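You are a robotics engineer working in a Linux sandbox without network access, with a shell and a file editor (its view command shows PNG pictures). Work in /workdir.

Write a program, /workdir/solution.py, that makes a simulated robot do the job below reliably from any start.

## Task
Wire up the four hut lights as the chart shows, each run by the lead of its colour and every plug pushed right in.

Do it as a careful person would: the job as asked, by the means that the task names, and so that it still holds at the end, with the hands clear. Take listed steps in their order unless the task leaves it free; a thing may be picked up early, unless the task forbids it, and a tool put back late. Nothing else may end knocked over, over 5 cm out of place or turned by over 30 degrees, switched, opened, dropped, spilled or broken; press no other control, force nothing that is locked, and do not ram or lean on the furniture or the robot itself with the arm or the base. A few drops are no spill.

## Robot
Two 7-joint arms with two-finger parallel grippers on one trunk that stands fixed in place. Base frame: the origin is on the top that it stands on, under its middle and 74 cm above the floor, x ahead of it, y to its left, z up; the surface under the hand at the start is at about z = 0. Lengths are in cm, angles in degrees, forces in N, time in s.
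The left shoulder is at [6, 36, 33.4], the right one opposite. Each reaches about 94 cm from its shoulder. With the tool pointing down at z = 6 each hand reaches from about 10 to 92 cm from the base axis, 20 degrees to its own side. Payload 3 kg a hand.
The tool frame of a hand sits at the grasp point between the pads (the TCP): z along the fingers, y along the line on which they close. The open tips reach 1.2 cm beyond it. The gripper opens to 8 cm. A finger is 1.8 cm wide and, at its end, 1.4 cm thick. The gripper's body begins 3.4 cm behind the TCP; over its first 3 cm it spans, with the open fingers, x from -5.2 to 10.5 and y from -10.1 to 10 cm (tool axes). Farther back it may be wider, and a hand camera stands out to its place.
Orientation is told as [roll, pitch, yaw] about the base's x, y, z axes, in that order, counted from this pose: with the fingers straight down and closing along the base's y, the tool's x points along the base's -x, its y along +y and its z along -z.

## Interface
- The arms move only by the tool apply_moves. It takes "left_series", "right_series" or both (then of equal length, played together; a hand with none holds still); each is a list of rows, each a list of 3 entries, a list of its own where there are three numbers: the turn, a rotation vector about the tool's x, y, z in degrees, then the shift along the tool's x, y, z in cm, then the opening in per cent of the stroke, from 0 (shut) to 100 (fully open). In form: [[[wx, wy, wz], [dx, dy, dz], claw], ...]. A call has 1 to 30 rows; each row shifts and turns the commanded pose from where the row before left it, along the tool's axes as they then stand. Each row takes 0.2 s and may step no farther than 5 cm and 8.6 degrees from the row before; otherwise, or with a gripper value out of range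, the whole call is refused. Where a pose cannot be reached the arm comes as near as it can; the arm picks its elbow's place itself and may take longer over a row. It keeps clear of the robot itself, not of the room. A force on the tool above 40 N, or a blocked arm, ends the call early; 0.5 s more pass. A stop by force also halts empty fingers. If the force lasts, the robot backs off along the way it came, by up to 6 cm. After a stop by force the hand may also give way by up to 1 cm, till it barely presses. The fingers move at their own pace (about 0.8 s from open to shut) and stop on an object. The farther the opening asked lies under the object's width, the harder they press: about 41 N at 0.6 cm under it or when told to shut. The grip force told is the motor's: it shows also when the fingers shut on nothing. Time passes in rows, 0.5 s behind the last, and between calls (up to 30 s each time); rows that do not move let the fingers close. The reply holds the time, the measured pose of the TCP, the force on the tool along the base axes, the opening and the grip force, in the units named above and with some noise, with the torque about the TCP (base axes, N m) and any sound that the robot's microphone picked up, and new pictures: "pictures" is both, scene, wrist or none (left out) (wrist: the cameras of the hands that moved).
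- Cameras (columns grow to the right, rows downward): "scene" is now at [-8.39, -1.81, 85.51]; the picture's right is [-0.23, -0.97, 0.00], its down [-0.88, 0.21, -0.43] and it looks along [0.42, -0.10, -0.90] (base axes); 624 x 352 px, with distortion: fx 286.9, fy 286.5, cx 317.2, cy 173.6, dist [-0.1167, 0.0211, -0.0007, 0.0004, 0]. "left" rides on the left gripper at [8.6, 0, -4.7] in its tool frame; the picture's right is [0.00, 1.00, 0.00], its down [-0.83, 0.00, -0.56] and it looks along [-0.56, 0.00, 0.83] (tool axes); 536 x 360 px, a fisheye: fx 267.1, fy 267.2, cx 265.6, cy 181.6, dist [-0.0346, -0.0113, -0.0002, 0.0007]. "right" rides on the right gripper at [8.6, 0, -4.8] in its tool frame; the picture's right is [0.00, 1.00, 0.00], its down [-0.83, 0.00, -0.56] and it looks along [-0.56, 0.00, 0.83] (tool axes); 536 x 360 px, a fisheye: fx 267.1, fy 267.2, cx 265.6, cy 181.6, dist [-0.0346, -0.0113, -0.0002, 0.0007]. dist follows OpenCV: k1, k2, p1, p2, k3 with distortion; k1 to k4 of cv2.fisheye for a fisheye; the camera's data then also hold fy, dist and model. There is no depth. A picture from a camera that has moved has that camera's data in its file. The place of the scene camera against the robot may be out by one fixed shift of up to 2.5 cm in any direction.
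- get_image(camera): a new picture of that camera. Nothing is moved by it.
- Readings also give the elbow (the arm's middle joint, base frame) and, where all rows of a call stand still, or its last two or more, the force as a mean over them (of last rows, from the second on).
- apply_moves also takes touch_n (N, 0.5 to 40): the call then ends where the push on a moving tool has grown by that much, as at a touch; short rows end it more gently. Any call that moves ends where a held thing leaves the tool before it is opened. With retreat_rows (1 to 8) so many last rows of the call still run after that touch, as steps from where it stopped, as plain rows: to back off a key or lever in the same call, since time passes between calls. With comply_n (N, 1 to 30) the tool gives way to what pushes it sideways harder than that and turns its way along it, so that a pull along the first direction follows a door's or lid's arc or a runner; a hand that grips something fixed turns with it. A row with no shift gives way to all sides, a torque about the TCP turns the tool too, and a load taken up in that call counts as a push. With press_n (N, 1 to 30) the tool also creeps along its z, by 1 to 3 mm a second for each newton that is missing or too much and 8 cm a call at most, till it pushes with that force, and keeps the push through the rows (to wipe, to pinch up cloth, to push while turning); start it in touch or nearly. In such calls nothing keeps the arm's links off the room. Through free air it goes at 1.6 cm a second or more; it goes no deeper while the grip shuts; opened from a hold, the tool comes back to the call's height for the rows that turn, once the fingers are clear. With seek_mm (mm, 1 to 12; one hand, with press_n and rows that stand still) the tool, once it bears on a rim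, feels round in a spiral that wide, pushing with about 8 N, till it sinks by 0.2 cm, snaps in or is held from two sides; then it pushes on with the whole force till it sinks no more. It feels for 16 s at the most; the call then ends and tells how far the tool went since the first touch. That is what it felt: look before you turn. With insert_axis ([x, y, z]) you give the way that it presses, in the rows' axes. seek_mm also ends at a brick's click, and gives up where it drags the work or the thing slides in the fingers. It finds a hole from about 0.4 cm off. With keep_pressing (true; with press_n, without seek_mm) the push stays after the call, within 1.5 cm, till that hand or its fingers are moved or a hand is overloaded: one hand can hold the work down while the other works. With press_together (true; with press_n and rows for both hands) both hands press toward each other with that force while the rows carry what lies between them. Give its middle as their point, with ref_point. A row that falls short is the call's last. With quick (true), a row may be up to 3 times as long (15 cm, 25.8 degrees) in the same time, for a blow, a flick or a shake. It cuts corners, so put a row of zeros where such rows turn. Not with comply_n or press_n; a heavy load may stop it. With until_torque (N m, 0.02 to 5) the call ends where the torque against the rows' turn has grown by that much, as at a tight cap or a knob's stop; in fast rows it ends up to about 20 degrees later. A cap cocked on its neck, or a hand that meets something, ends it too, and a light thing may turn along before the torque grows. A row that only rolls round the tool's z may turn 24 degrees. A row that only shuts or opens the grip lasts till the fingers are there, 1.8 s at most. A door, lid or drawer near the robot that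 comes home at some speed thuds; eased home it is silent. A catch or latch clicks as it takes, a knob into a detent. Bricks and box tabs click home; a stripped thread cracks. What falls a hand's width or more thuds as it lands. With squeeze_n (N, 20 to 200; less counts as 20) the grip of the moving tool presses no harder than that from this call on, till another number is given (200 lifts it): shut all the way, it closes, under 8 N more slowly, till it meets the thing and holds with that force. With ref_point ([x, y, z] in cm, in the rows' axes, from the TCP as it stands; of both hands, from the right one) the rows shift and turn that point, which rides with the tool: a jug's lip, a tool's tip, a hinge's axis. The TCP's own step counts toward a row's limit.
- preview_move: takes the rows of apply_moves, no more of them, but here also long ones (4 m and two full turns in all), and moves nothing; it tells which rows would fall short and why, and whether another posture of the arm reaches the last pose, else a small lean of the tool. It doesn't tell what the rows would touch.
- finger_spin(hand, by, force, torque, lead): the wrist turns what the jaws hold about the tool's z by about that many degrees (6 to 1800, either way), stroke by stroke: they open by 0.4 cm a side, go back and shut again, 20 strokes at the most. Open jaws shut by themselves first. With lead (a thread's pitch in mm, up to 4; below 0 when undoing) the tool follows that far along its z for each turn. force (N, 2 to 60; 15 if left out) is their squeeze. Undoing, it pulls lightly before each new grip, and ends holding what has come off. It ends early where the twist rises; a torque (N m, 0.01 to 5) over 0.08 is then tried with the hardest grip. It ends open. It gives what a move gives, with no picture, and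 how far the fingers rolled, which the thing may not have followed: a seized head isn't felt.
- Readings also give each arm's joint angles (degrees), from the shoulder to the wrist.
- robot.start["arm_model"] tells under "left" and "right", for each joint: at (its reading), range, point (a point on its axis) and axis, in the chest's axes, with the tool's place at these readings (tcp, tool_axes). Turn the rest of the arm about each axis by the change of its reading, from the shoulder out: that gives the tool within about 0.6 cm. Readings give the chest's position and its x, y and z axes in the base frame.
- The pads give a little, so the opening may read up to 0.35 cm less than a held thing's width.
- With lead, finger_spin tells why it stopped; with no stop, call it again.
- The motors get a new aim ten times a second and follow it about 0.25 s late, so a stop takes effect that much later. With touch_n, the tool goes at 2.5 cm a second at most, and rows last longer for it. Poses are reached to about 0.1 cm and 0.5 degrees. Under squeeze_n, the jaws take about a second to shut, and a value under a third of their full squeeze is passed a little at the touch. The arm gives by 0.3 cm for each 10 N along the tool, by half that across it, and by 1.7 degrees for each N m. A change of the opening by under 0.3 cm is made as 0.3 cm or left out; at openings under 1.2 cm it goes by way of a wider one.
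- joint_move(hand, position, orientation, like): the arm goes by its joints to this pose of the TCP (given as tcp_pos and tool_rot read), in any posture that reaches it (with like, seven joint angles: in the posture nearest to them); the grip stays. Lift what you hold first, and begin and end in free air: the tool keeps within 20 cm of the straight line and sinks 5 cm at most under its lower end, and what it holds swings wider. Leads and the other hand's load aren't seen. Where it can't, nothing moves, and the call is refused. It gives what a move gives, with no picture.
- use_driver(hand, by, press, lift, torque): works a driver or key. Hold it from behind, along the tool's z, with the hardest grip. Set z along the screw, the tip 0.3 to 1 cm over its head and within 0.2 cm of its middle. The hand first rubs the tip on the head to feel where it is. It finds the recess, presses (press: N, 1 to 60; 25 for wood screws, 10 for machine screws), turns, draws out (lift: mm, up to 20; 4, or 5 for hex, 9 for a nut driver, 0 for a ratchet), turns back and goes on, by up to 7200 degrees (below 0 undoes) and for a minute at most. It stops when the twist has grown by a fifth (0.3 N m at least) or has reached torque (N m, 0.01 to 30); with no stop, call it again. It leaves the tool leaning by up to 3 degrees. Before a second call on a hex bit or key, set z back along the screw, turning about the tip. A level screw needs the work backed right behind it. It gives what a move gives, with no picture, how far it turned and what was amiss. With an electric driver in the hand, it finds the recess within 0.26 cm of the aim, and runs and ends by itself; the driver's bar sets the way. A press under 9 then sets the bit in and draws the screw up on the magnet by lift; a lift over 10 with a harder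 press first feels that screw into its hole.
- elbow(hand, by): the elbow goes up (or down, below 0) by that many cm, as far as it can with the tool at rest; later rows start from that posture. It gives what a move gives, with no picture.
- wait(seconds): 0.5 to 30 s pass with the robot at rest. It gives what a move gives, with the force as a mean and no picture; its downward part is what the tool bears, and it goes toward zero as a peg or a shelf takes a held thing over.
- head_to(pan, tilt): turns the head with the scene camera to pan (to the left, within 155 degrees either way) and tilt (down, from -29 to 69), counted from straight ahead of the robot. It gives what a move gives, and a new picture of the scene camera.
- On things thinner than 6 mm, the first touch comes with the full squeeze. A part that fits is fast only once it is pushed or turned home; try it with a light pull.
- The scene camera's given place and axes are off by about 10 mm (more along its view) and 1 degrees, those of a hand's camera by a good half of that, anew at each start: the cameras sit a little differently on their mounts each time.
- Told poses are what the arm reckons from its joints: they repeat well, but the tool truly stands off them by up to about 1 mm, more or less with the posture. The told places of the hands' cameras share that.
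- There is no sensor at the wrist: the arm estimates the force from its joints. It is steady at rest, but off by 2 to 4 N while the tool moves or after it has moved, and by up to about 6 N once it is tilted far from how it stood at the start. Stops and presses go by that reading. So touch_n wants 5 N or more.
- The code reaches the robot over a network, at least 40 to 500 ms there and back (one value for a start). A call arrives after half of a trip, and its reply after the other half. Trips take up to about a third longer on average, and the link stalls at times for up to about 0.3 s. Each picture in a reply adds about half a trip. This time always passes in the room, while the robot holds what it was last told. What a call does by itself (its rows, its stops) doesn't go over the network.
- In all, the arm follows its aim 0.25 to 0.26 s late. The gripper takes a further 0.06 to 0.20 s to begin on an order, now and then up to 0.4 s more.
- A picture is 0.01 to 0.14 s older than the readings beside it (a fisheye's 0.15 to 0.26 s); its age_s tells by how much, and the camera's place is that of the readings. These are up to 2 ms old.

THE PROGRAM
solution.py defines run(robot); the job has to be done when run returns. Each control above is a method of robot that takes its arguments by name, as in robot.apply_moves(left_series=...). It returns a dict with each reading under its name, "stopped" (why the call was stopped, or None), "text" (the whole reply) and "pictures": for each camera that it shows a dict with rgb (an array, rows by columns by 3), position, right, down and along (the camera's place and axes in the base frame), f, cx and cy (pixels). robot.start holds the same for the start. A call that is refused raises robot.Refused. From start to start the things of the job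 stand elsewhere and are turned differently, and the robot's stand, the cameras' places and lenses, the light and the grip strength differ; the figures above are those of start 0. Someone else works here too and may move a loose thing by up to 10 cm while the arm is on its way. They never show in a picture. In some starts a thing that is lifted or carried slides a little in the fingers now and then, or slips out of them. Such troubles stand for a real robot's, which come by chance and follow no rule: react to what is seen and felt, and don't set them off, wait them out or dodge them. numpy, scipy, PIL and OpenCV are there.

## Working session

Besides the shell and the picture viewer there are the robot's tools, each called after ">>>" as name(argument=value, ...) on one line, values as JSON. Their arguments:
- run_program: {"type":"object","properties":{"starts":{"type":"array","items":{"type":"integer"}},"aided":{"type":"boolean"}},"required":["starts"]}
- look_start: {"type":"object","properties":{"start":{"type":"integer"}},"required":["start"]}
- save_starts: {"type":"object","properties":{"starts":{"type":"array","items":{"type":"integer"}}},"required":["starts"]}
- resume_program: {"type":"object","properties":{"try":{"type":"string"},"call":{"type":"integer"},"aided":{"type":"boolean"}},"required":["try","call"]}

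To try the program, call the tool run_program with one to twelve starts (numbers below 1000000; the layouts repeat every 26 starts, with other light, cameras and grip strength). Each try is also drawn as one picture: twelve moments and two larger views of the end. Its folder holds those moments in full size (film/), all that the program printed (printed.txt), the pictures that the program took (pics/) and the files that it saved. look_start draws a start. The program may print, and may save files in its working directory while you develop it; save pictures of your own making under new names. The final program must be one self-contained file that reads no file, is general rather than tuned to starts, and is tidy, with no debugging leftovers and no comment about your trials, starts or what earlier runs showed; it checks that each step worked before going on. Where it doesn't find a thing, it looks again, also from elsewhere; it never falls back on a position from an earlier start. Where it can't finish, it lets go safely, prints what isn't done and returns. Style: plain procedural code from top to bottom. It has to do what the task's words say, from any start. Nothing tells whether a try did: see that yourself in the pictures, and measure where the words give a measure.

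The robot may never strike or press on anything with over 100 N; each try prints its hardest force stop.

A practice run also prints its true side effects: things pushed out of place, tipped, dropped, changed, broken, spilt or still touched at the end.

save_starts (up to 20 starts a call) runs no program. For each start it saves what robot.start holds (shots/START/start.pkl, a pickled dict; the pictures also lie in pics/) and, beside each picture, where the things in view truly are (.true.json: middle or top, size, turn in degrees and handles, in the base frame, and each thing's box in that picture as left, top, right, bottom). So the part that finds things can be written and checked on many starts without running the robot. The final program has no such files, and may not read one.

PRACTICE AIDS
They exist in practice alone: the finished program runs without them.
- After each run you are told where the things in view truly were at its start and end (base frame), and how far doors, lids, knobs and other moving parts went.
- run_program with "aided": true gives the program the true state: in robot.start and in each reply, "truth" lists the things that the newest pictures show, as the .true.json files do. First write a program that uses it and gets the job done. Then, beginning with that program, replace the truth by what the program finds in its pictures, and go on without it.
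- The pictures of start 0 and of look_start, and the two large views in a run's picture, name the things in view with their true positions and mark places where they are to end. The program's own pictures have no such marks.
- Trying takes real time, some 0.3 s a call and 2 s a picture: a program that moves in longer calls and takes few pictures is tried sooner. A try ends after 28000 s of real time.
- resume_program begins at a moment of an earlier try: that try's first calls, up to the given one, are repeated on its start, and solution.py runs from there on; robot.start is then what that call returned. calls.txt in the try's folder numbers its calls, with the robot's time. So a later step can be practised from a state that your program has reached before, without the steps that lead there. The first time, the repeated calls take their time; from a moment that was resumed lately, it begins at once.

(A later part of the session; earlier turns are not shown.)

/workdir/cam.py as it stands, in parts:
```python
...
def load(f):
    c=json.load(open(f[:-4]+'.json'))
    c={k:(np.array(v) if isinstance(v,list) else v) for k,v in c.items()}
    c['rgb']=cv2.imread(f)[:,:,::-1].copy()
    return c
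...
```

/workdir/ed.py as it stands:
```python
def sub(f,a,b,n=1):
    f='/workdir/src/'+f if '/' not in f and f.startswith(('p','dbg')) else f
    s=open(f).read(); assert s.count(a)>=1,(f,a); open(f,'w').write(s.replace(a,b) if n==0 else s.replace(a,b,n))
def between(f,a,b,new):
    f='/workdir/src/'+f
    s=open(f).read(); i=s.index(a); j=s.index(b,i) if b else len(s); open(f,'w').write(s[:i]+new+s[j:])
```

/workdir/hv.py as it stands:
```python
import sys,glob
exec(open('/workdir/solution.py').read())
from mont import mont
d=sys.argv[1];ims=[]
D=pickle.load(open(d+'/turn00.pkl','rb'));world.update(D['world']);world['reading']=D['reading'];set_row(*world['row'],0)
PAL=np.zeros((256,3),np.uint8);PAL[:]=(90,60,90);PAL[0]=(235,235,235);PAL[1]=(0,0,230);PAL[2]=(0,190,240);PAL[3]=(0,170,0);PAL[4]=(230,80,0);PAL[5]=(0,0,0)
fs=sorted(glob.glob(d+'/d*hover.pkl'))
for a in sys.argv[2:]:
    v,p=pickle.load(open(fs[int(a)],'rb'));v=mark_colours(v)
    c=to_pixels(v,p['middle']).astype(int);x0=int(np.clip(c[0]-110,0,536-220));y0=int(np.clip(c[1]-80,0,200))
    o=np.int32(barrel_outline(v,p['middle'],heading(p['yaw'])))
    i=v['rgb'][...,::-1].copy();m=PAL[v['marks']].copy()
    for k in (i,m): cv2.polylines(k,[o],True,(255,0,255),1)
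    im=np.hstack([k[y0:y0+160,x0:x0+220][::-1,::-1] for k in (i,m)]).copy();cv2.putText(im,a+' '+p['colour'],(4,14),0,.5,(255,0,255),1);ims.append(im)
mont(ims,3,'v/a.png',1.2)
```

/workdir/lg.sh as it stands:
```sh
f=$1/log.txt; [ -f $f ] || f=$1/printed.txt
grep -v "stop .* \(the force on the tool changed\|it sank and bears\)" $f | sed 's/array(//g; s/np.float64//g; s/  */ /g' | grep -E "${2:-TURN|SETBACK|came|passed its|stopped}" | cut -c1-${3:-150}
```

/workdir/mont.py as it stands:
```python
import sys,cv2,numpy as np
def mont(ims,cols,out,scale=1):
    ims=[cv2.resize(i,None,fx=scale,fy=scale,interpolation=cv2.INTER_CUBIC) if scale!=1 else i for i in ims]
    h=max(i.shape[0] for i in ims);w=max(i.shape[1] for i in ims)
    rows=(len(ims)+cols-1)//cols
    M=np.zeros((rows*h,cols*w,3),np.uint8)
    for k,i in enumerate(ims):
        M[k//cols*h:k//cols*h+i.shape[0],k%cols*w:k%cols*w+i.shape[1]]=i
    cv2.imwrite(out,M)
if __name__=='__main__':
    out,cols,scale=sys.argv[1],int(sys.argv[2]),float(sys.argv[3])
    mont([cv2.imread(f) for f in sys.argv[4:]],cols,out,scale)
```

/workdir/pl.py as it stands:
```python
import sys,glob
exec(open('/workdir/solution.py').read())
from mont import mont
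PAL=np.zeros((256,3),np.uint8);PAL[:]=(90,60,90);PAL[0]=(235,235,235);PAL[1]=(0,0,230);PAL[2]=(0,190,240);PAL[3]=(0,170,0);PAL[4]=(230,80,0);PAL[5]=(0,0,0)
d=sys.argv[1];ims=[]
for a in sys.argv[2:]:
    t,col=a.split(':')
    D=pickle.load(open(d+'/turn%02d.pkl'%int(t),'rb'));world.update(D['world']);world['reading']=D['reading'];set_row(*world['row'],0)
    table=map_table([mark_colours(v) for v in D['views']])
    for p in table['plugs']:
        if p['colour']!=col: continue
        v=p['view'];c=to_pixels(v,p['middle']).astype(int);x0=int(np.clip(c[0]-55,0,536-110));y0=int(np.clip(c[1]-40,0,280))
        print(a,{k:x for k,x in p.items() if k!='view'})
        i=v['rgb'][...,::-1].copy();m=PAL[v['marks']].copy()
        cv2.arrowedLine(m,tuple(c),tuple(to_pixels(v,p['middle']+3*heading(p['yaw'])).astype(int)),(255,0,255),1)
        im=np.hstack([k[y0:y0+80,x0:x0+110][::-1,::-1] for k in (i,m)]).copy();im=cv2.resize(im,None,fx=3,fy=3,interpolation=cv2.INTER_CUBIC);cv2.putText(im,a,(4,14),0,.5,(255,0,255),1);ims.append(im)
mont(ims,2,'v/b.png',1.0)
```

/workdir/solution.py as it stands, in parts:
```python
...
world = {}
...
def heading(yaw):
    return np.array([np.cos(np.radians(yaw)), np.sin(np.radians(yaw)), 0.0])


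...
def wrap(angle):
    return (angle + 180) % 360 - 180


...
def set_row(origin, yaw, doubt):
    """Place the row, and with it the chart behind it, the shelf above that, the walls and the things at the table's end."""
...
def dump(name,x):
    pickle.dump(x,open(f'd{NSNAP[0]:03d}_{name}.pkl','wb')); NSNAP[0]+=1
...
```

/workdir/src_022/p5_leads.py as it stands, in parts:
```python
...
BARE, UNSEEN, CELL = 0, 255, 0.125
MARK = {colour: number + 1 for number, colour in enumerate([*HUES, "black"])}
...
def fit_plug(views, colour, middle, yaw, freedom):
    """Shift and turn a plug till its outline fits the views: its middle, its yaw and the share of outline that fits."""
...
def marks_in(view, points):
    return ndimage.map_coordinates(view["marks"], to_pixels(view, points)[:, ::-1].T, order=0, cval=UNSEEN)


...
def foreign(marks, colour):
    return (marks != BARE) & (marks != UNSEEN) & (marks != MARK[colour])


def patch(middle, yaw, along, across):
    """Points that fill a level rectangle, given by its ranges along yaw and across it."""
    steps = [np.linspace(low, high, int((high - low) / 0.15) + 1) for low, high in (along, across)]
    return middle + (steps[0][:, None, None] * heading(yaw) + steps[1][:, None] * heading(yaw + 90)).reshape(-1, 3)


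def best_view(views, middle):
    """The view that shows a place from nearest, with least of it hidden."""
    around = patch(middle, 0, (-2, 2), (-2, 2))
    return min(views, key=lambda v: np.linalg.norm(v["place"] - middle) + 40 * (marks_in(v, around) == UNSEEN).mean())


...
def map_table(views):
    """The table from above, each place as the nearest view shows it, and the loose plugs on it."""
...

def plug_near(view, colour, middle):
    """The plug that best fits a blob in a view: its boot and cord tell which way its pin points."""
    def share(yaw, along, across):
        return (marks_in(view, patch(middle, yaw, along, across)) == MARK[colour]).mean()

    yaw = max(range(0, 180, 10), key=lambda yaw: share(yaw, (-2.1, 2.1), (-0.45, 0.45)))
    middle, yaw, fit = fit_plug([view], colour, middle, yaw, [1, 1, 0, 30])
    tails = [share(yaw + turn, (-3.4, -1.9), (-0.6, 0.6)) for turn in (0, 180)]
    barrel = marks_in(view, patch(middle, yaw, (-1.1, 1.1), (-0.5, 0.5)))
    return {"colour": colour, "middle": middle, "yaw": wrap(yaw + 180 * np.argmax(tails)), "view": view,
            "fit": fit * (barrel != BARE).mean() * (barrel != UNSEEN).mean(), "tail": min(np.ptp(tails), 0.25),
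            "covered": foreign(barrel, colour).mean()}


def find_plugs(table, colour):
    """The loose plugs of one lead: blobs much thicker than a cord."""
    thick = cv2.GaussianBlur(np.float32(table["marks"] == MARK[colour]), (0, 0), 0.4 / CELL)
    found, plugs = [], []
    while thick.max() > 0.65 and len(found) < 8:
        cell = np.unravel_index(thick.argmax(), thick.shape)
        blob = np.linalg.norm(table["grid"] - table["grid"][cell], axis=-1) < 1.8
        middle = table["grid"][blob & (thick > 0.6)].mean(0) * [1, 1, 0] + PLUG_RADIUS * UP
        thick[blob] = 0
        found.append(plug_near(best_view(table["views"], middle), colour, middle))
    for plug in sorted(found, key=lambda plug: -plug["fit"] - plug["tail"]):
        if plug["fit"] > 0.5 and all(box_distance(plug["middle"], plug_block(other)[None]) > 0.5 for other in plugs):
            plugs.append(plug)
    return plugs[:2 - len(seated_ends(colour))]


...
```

View /workdir/v/b.png

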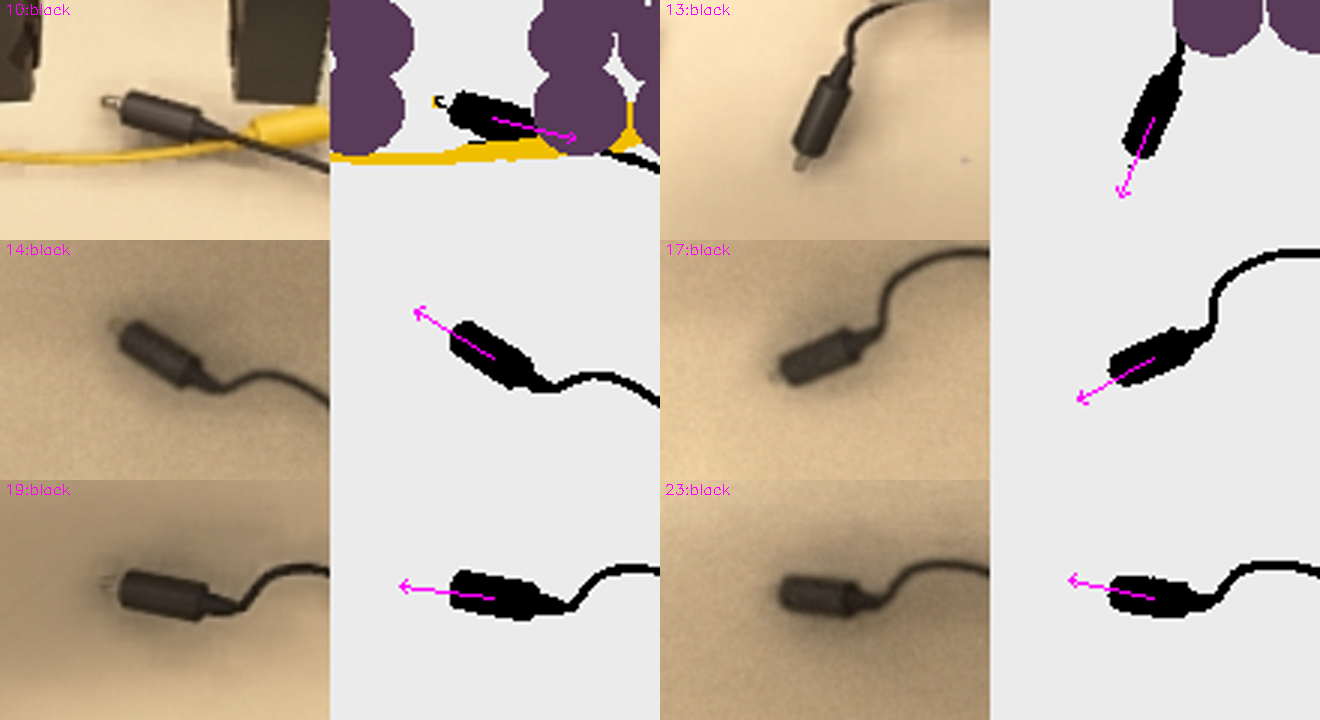

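View /workdir/v/e.png

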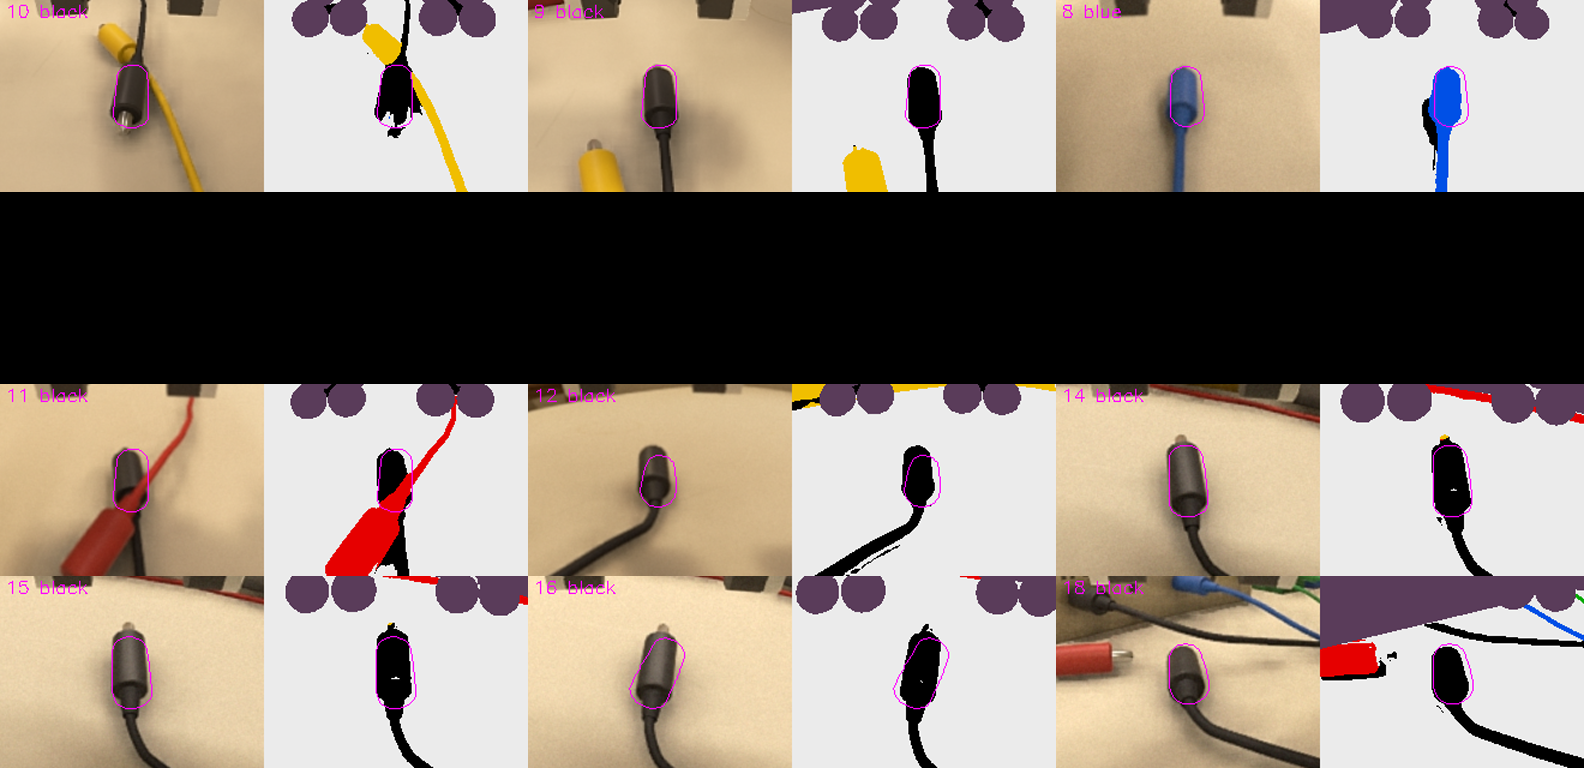

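```bash
cd /workdir && sh lg.sh runs/027_start222 "." 170 | awk '$1>=1060 && $1<=1170' | grep -v "refused\|no carry\|no route"; sh lg.sh runs/027_start222 "seek" 170;  sh lg.sh runs/027_start232 "." 200 | awk '$1>=215 && $1<=300' | grep -v "refused\|no carry\|no route"; grep -h "shut" runs/02[47]*/log.txt | awk '{print $7,$8,$9,$10}' | tr -d '[]' | awk '{print $3}' | sort -n | uniq -c | awk '{printf "%s:%s ",$2,$1}'; python hv.py runs/027_start222 16 17 18; python pl.py runs/027_start222 17:yellow
```

```text
1065 TURN 17 yellow [31.1 33.6] 70 left yellow hut turn 40 tilt 30 tips 0.33 cost 2.55 cpu 1.2
1084 hover fit 2 0.5 [0. 0. 0.04] 0 0.97
1091 shut 1.25 short 0.08 [31.39 33.01 1.78] [0.7 1.4 0.1]
1111 seek yellow hut [-0.52 0.03 0.11] 1.25 [-0.6 1.2 -0.8] ['uch: [0.23, 0.08, 0.1]']
1114 straighten 16 False [-0.51 0.03 0.13] [-14.3 3.7 4. ]
1117 straighten 16 False [-0.51 0.02 0.1 ] [-17.9 3.4 7.1]
1120 straighten 20 False [-0.41 -0.01 -0.03] [-19.3 4. 7. ]
1123 straighten 20 False [-0.23 -0.07 -0.17] [-18.6 0.1 0.1]
1126 straighten 25 False [-0.22 -0.07 -0.17] [-26.8 -2. -4.9]
1129 SETBACK it did not go in
1164 TURN 18 yellow [31.7 33.6] 92 right tow plug [31.7 33.6] to [27.5 23.7] turn 0 tilt 8 tips 0.33 cost 3.67 cpu 0.5
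482 seek green hut [-0.03 -0.09 0.02] 1.22 [-0.6 1.1 -1. ] ['ch: [0.71, -0.01, 0.0]', 'heard: snap']
530 seek 4 [ 0.22 -0.07 0.01] 1.25 [-1.2 1.8 -0.5] ['h: [0.77, -0.01, 0.03]', 'heard: snap']
745 seek blue hut [-0.64 -0.2 0.03] 1.22 [ 1.6 -0.6 -3.9] [': [0.81, -0.11, -0.03]', 'heard: snap']
800 seek 2 [-0.05 -0.19 0.01] 1.22 [-2.2 -0.4 -2.1] ['h: [0.82, -0.04, 0.09]', 'heard: snap']
865 seek IN [-0.06 -0.06 0.05] 1.22 [-0.8 3.1 -0.8] ['h: [0.77, -0.02, 0.04]', 'heard: snap']
940 seek cells [-0.48 -0.15 -0.42] 1.22 [-1.2 0.7 -0.5] ['h: [0.41, -0.1, -0.42]']
1009 seek 1 [ 0. -0.07 0.02] 1.22 [-0.8 0.3 -1.5] ['ch: [0.7, -0.02, 0.06]', 'heard: snap']
1111 seek yellow hut [-0.52 0.03 0.11] 1.25 [-0.6 1.2 -0.8] ['uch: [0.23, 0.08, 0.1]']
1251 seek yellow hut [ 0.01 -0.14 0.06] 1.25 [-0.1 -1.8 -0.4] ['ouch: [0.74, 0.0, 0.0]', 'heard: snap']
1314 seek 3 [ 0.13 -0.1 0.03] 1.25 [-1.7 1.4 -1.3] ['h: [0.74, -0.01, 0.05]', 'heard: snap']
1371 seek red hut [-0.24 -0.09 0.02] 1.22 [-2.1 1.4 -0.8] ['h: [0.79, -0.02, 0.04]', 'heard: snap']
218 TURN 2 blue [36.2 42.4] 90 left tow plug [36.2 42.4] to [22.4 83.4] turn 90 tilt 8 tips 0.33 cost 4.15 cpu 1.1
236 hover fit 2 0.5 [-0.02 -0.01 0.05] 0 0.6
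236 hover fit 2 0 [-0.02 0. 0. ] 0 0.57
236 hover fit 1 0 [-0.23 0.05 0. ] -9 0.85
243 shut 3.38 short 0.07 [36.21 42.44 2.08] [ 3.2 -2.6 19. ]
244 SETBACK it did not come up
267 TURN 3 blue [37.4 44.3] 51 left tow cord [35.6 39.1] to [22.4 77.6] turn -147 tilt 8 tips -0.05 cost 4.65 cpu 1.1
288 stop left stopped in row 6 (left hand): the force on the tool passed its limit at 40 N (the readings are from after the stop); the commanded pose is now the mea
289 shut 0.26 short 0.12 [35.64 39.32 1.35] [ 1.7 -0.3 1. ]
-5.1:1 -3.6:1 -2.6:1 -2.5:1 -2.2:1 -2.1:3 -2.:5 -1.9:2 -1.8:1 -1.7:3 -1.6:2 -1.5:2 -1.4:1 -1.3:3 -1.2:7 -1.1:5 -1.:9 -0.9:1 -0.8:10 -0.7:4 -0.6:7 -0.5:2 -0.4:4 -0.3:3 -0.2:6 -0.1:8 :6 0.:12 0.1:6 0.2:2 0.3:5 0.4:7 0.5:7 0.6:4 0.7:5 0.8:5 0.9:4 1.:3 1.1:3 1.2:3 1.3:2 1.4:3 1.55:1 1.57:1 1.59:1 1.6:1 1.61:3 1.62:2 1.63:1 1.64:3 1.66:2 1.68:1 1.69:1 1.7:2 1.71:1 1.8:3 1.9:1 2.1:1 2.2:1 2.6:1 2.8:1 2.9:1 3.2:1 17:yellow {'colour': 'yellow', 'middle': array([31.13, 33.65,  0.7 ]), 'yaw': np.float64(70.43072912054308), 'fit': np.float64(0.9), 'tail': 0.25, 'covered': np.float64(0.0)}
```

View /workdir/v/a.png

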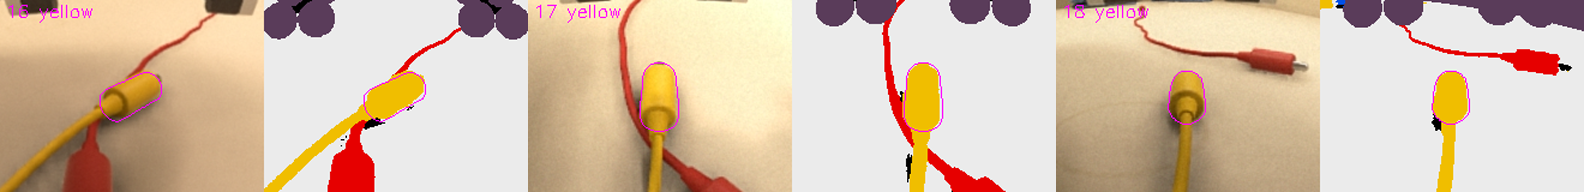

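```bash
cd /workdir && cp solution.py old_sol.py && cat > /tmp/e4.py <<'EOF'
from ed import *
f='src/p5_leads.py'
sub(f,'''def best_view(views, middle):
    """The view that shows a place from nearest, with least of it hidden."""
    around = patch(middle, 0, (-2, 2), (-2, 2))
''','''def best_view(views, middle, reach=2.0):
    """The view that shows a place from nearest, with least of it hidden."""
    around = patch(middle, 0, (-reach, reach), (-reach, reach))
''')
s=open(f).read()
a=s.index('def plug_near('); b=s.index('def find_plugs(')
new='''def plug_near(views, colour, middle):
    """The plug that best fits a blob: its boot and cord tell which way its pin points."""
    def share(view, yaw, along, across):
        return (marks_in(view, patch(middle, yaw, along, across)) == MARK[colour]).mean()

    view = best_view(views, middle)
    yaw = max(range(0, 180, 10), key=lambda yaw: share(view, yaw, (-2.1, 2.1), (-0.45, 0.45)))
    middle, yaw, fit = fit_plug([view], colour, middle, yaw, [1, 1, 0, 30])
    tails = [share(best_view(views, middle - 2.6 * heading(way), 0.8), way, (-3.4, -1.9), (-0.6, 0.6))
             for way in (yaw, yaw + 180)]
    barrel = marks_in(view, patch(middle, yaw, (-1.1, 1.1), (-0.5, 0.5)))
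    return {"colour": colour, "middle": middle, "yaw": wrap(yaw + 180 * np.argmax(tails)), "view": view,
            "fit": fit * (barrel != BARE).mean() * (barrel != UNSEEN).mean(), "tail": min(np.ptp(tails), 0.25),
            "covered": foreign(barrel, colour).mean()}


'''
open(f,'w').write(s[:a]+new+s[b:])
sub(f,'plug_near(best_view(table["views"], middle), colour, middle)','plug_near(table["views"], colour, middle)')
EOF
PYTHONPATH=. python /tmp/e4.py; sh mk.sh; cat > allturns.py <<'EOF'
import sys,glob,pickle,re
sys.path.insert(0,'/workdir')
import solution as S, old_sol as O
import numpy as np
out=[]
for d in sorted(glob.glob('runs/02[247]_start*'))[int(sys.argv[1])::2]:
    hov=[pickle.load(open(f,'rb')) for f in sorted(glob.glob(d+'/d*hover.pkl'))]
    log=open(d+'/log.txt').read()
    for f in sorted(glob.glob(d+'/turn*.pkl')):
        D=pickle.load(open(f,'rb'))
        for M in (S,O): M.world.update(D['world']);M.world['reading']=D['reading'];M.set_row(*M.world['row'],0)
        table=S.map_table(D['views'])
        old=[p for c in O.MARK for p in O.find_plugs(table,c)]
        t=int(f[-6:-4])
        for p in table['plugs']:
            q=[o for o in old if np.linalg.norm(o['middle']-p['middle'])<0.5]
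            if not q or abs(S.wrap(q[0]['yaw']-p['yaw']))>20 or p['tail']<0.08: print(d,t,p['colour'],p['middle'].round(1),round(p['yaw']),'tail %.2f'%p['tail'],'old',q and (round(q[0]['yaw']),round(q[0]['tail'],2)),flush=True)
        m=re.search(r'TURN %d (.*)\n((?:(?!.*TURN).*\n)*)'%t,log)
        if m and 'tow cord' not in m.group(1):
            for k,(v,hp) in enumerate(hov):
                q=[o for o in old if np.linalg.norm(o['middle']-hp['middle'])<1e-3]
                if q:
                    out.append(dict(run=d,turn=t,k=k,head=m.group(1),body=m.group(2),hover=v,plug=q[0],row=S.world['row']))
pickle.dump(out,open('/tmp/hov%s.pkl'%sys.argv[1],'wb'))
EOF
time (OMP_NUM_THREADS=1 python allturns.py 0 > /tmp/o0 & OMP_NUM_THREADS=1 python allturns.py 1 > /tmp/o1; wait); cat /tmp/o0 /tmp/o1 | sed 's/np.float64//; s/runs.//'
```

```text
022_start139 1 blue [34.3 52.2  0.7] 116 tail 0.03 old (116, (0.03))
022_start139 2 blue [34.4 52.3  0.7] 111 tail 0.04 old (111, (0.0))
022_start139 3 blue [34.3 52.4  0.7] 113 tail 0.06 old (113, (0.01))
024_start174 2 red [32.5 48.6  0.7] -79 tail 0.04 old (-79, (0.04))
024_start174 9 red [37.5 27.7  0.7] -69 tail 0.04 old (-69, (0.04))
024_start174 10 red [32.9  1.   0.7] -82 tail 0.01 old (98, (0.0))
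027_start216 10 black [37.5 47.3  0.7] 77 tail 0.03 old (-103, (0.04))
027_start216 13 black [34.  32.1  0.7] 159 tail 0.00 old (159, 0.25)
027_start227 0 yellow [ 36.5 -44.3   0.7] -87 tail 0.25 old []
027_start230 1 black [40.6 53.9  0.7] 71 tail 0.14 old (-109, (0.07))
022_start134 2 yellow [46.1 52.6  0.7] 63 tail 0.05 old (63, (0.05))
022_start134 3 red [39.9 48.   0.7] 104 tail 0.07 old (-76, (0.02))
022_start134 3 yellow [40.  44.2  0.7] 70 tail 0.03 old (70, (0.03))
024_start165 13 blue [22.5 34.5  0.7] 101 tail 0.02 old (101, (0.02))
024_start181 1 yellow [36.7 47.8  0.7] -98 tail 0.05 old (-98, (0.14))
024_start181 11 black [24.7 47.4  0.7] 90 tail 0.00 old (90, (0.0))
027_start222 14 black [28.6 37.7  0.7] 102 tail 0.02 old (102, (0.02))
027_start232 3 yellow [38.3 42.4  0.7] -92 tail 0.03 old (-92, (0.03))
027_start232 3 blue [37.5 44.9  0.7] 55 tail 0.25 old []
027_start232 11 black [37.  41.2  0.7] 52 tail 0.04 old (52, (0.08))
real	1m58.436s
user	3m22.776s
sys	0m10.637s
```

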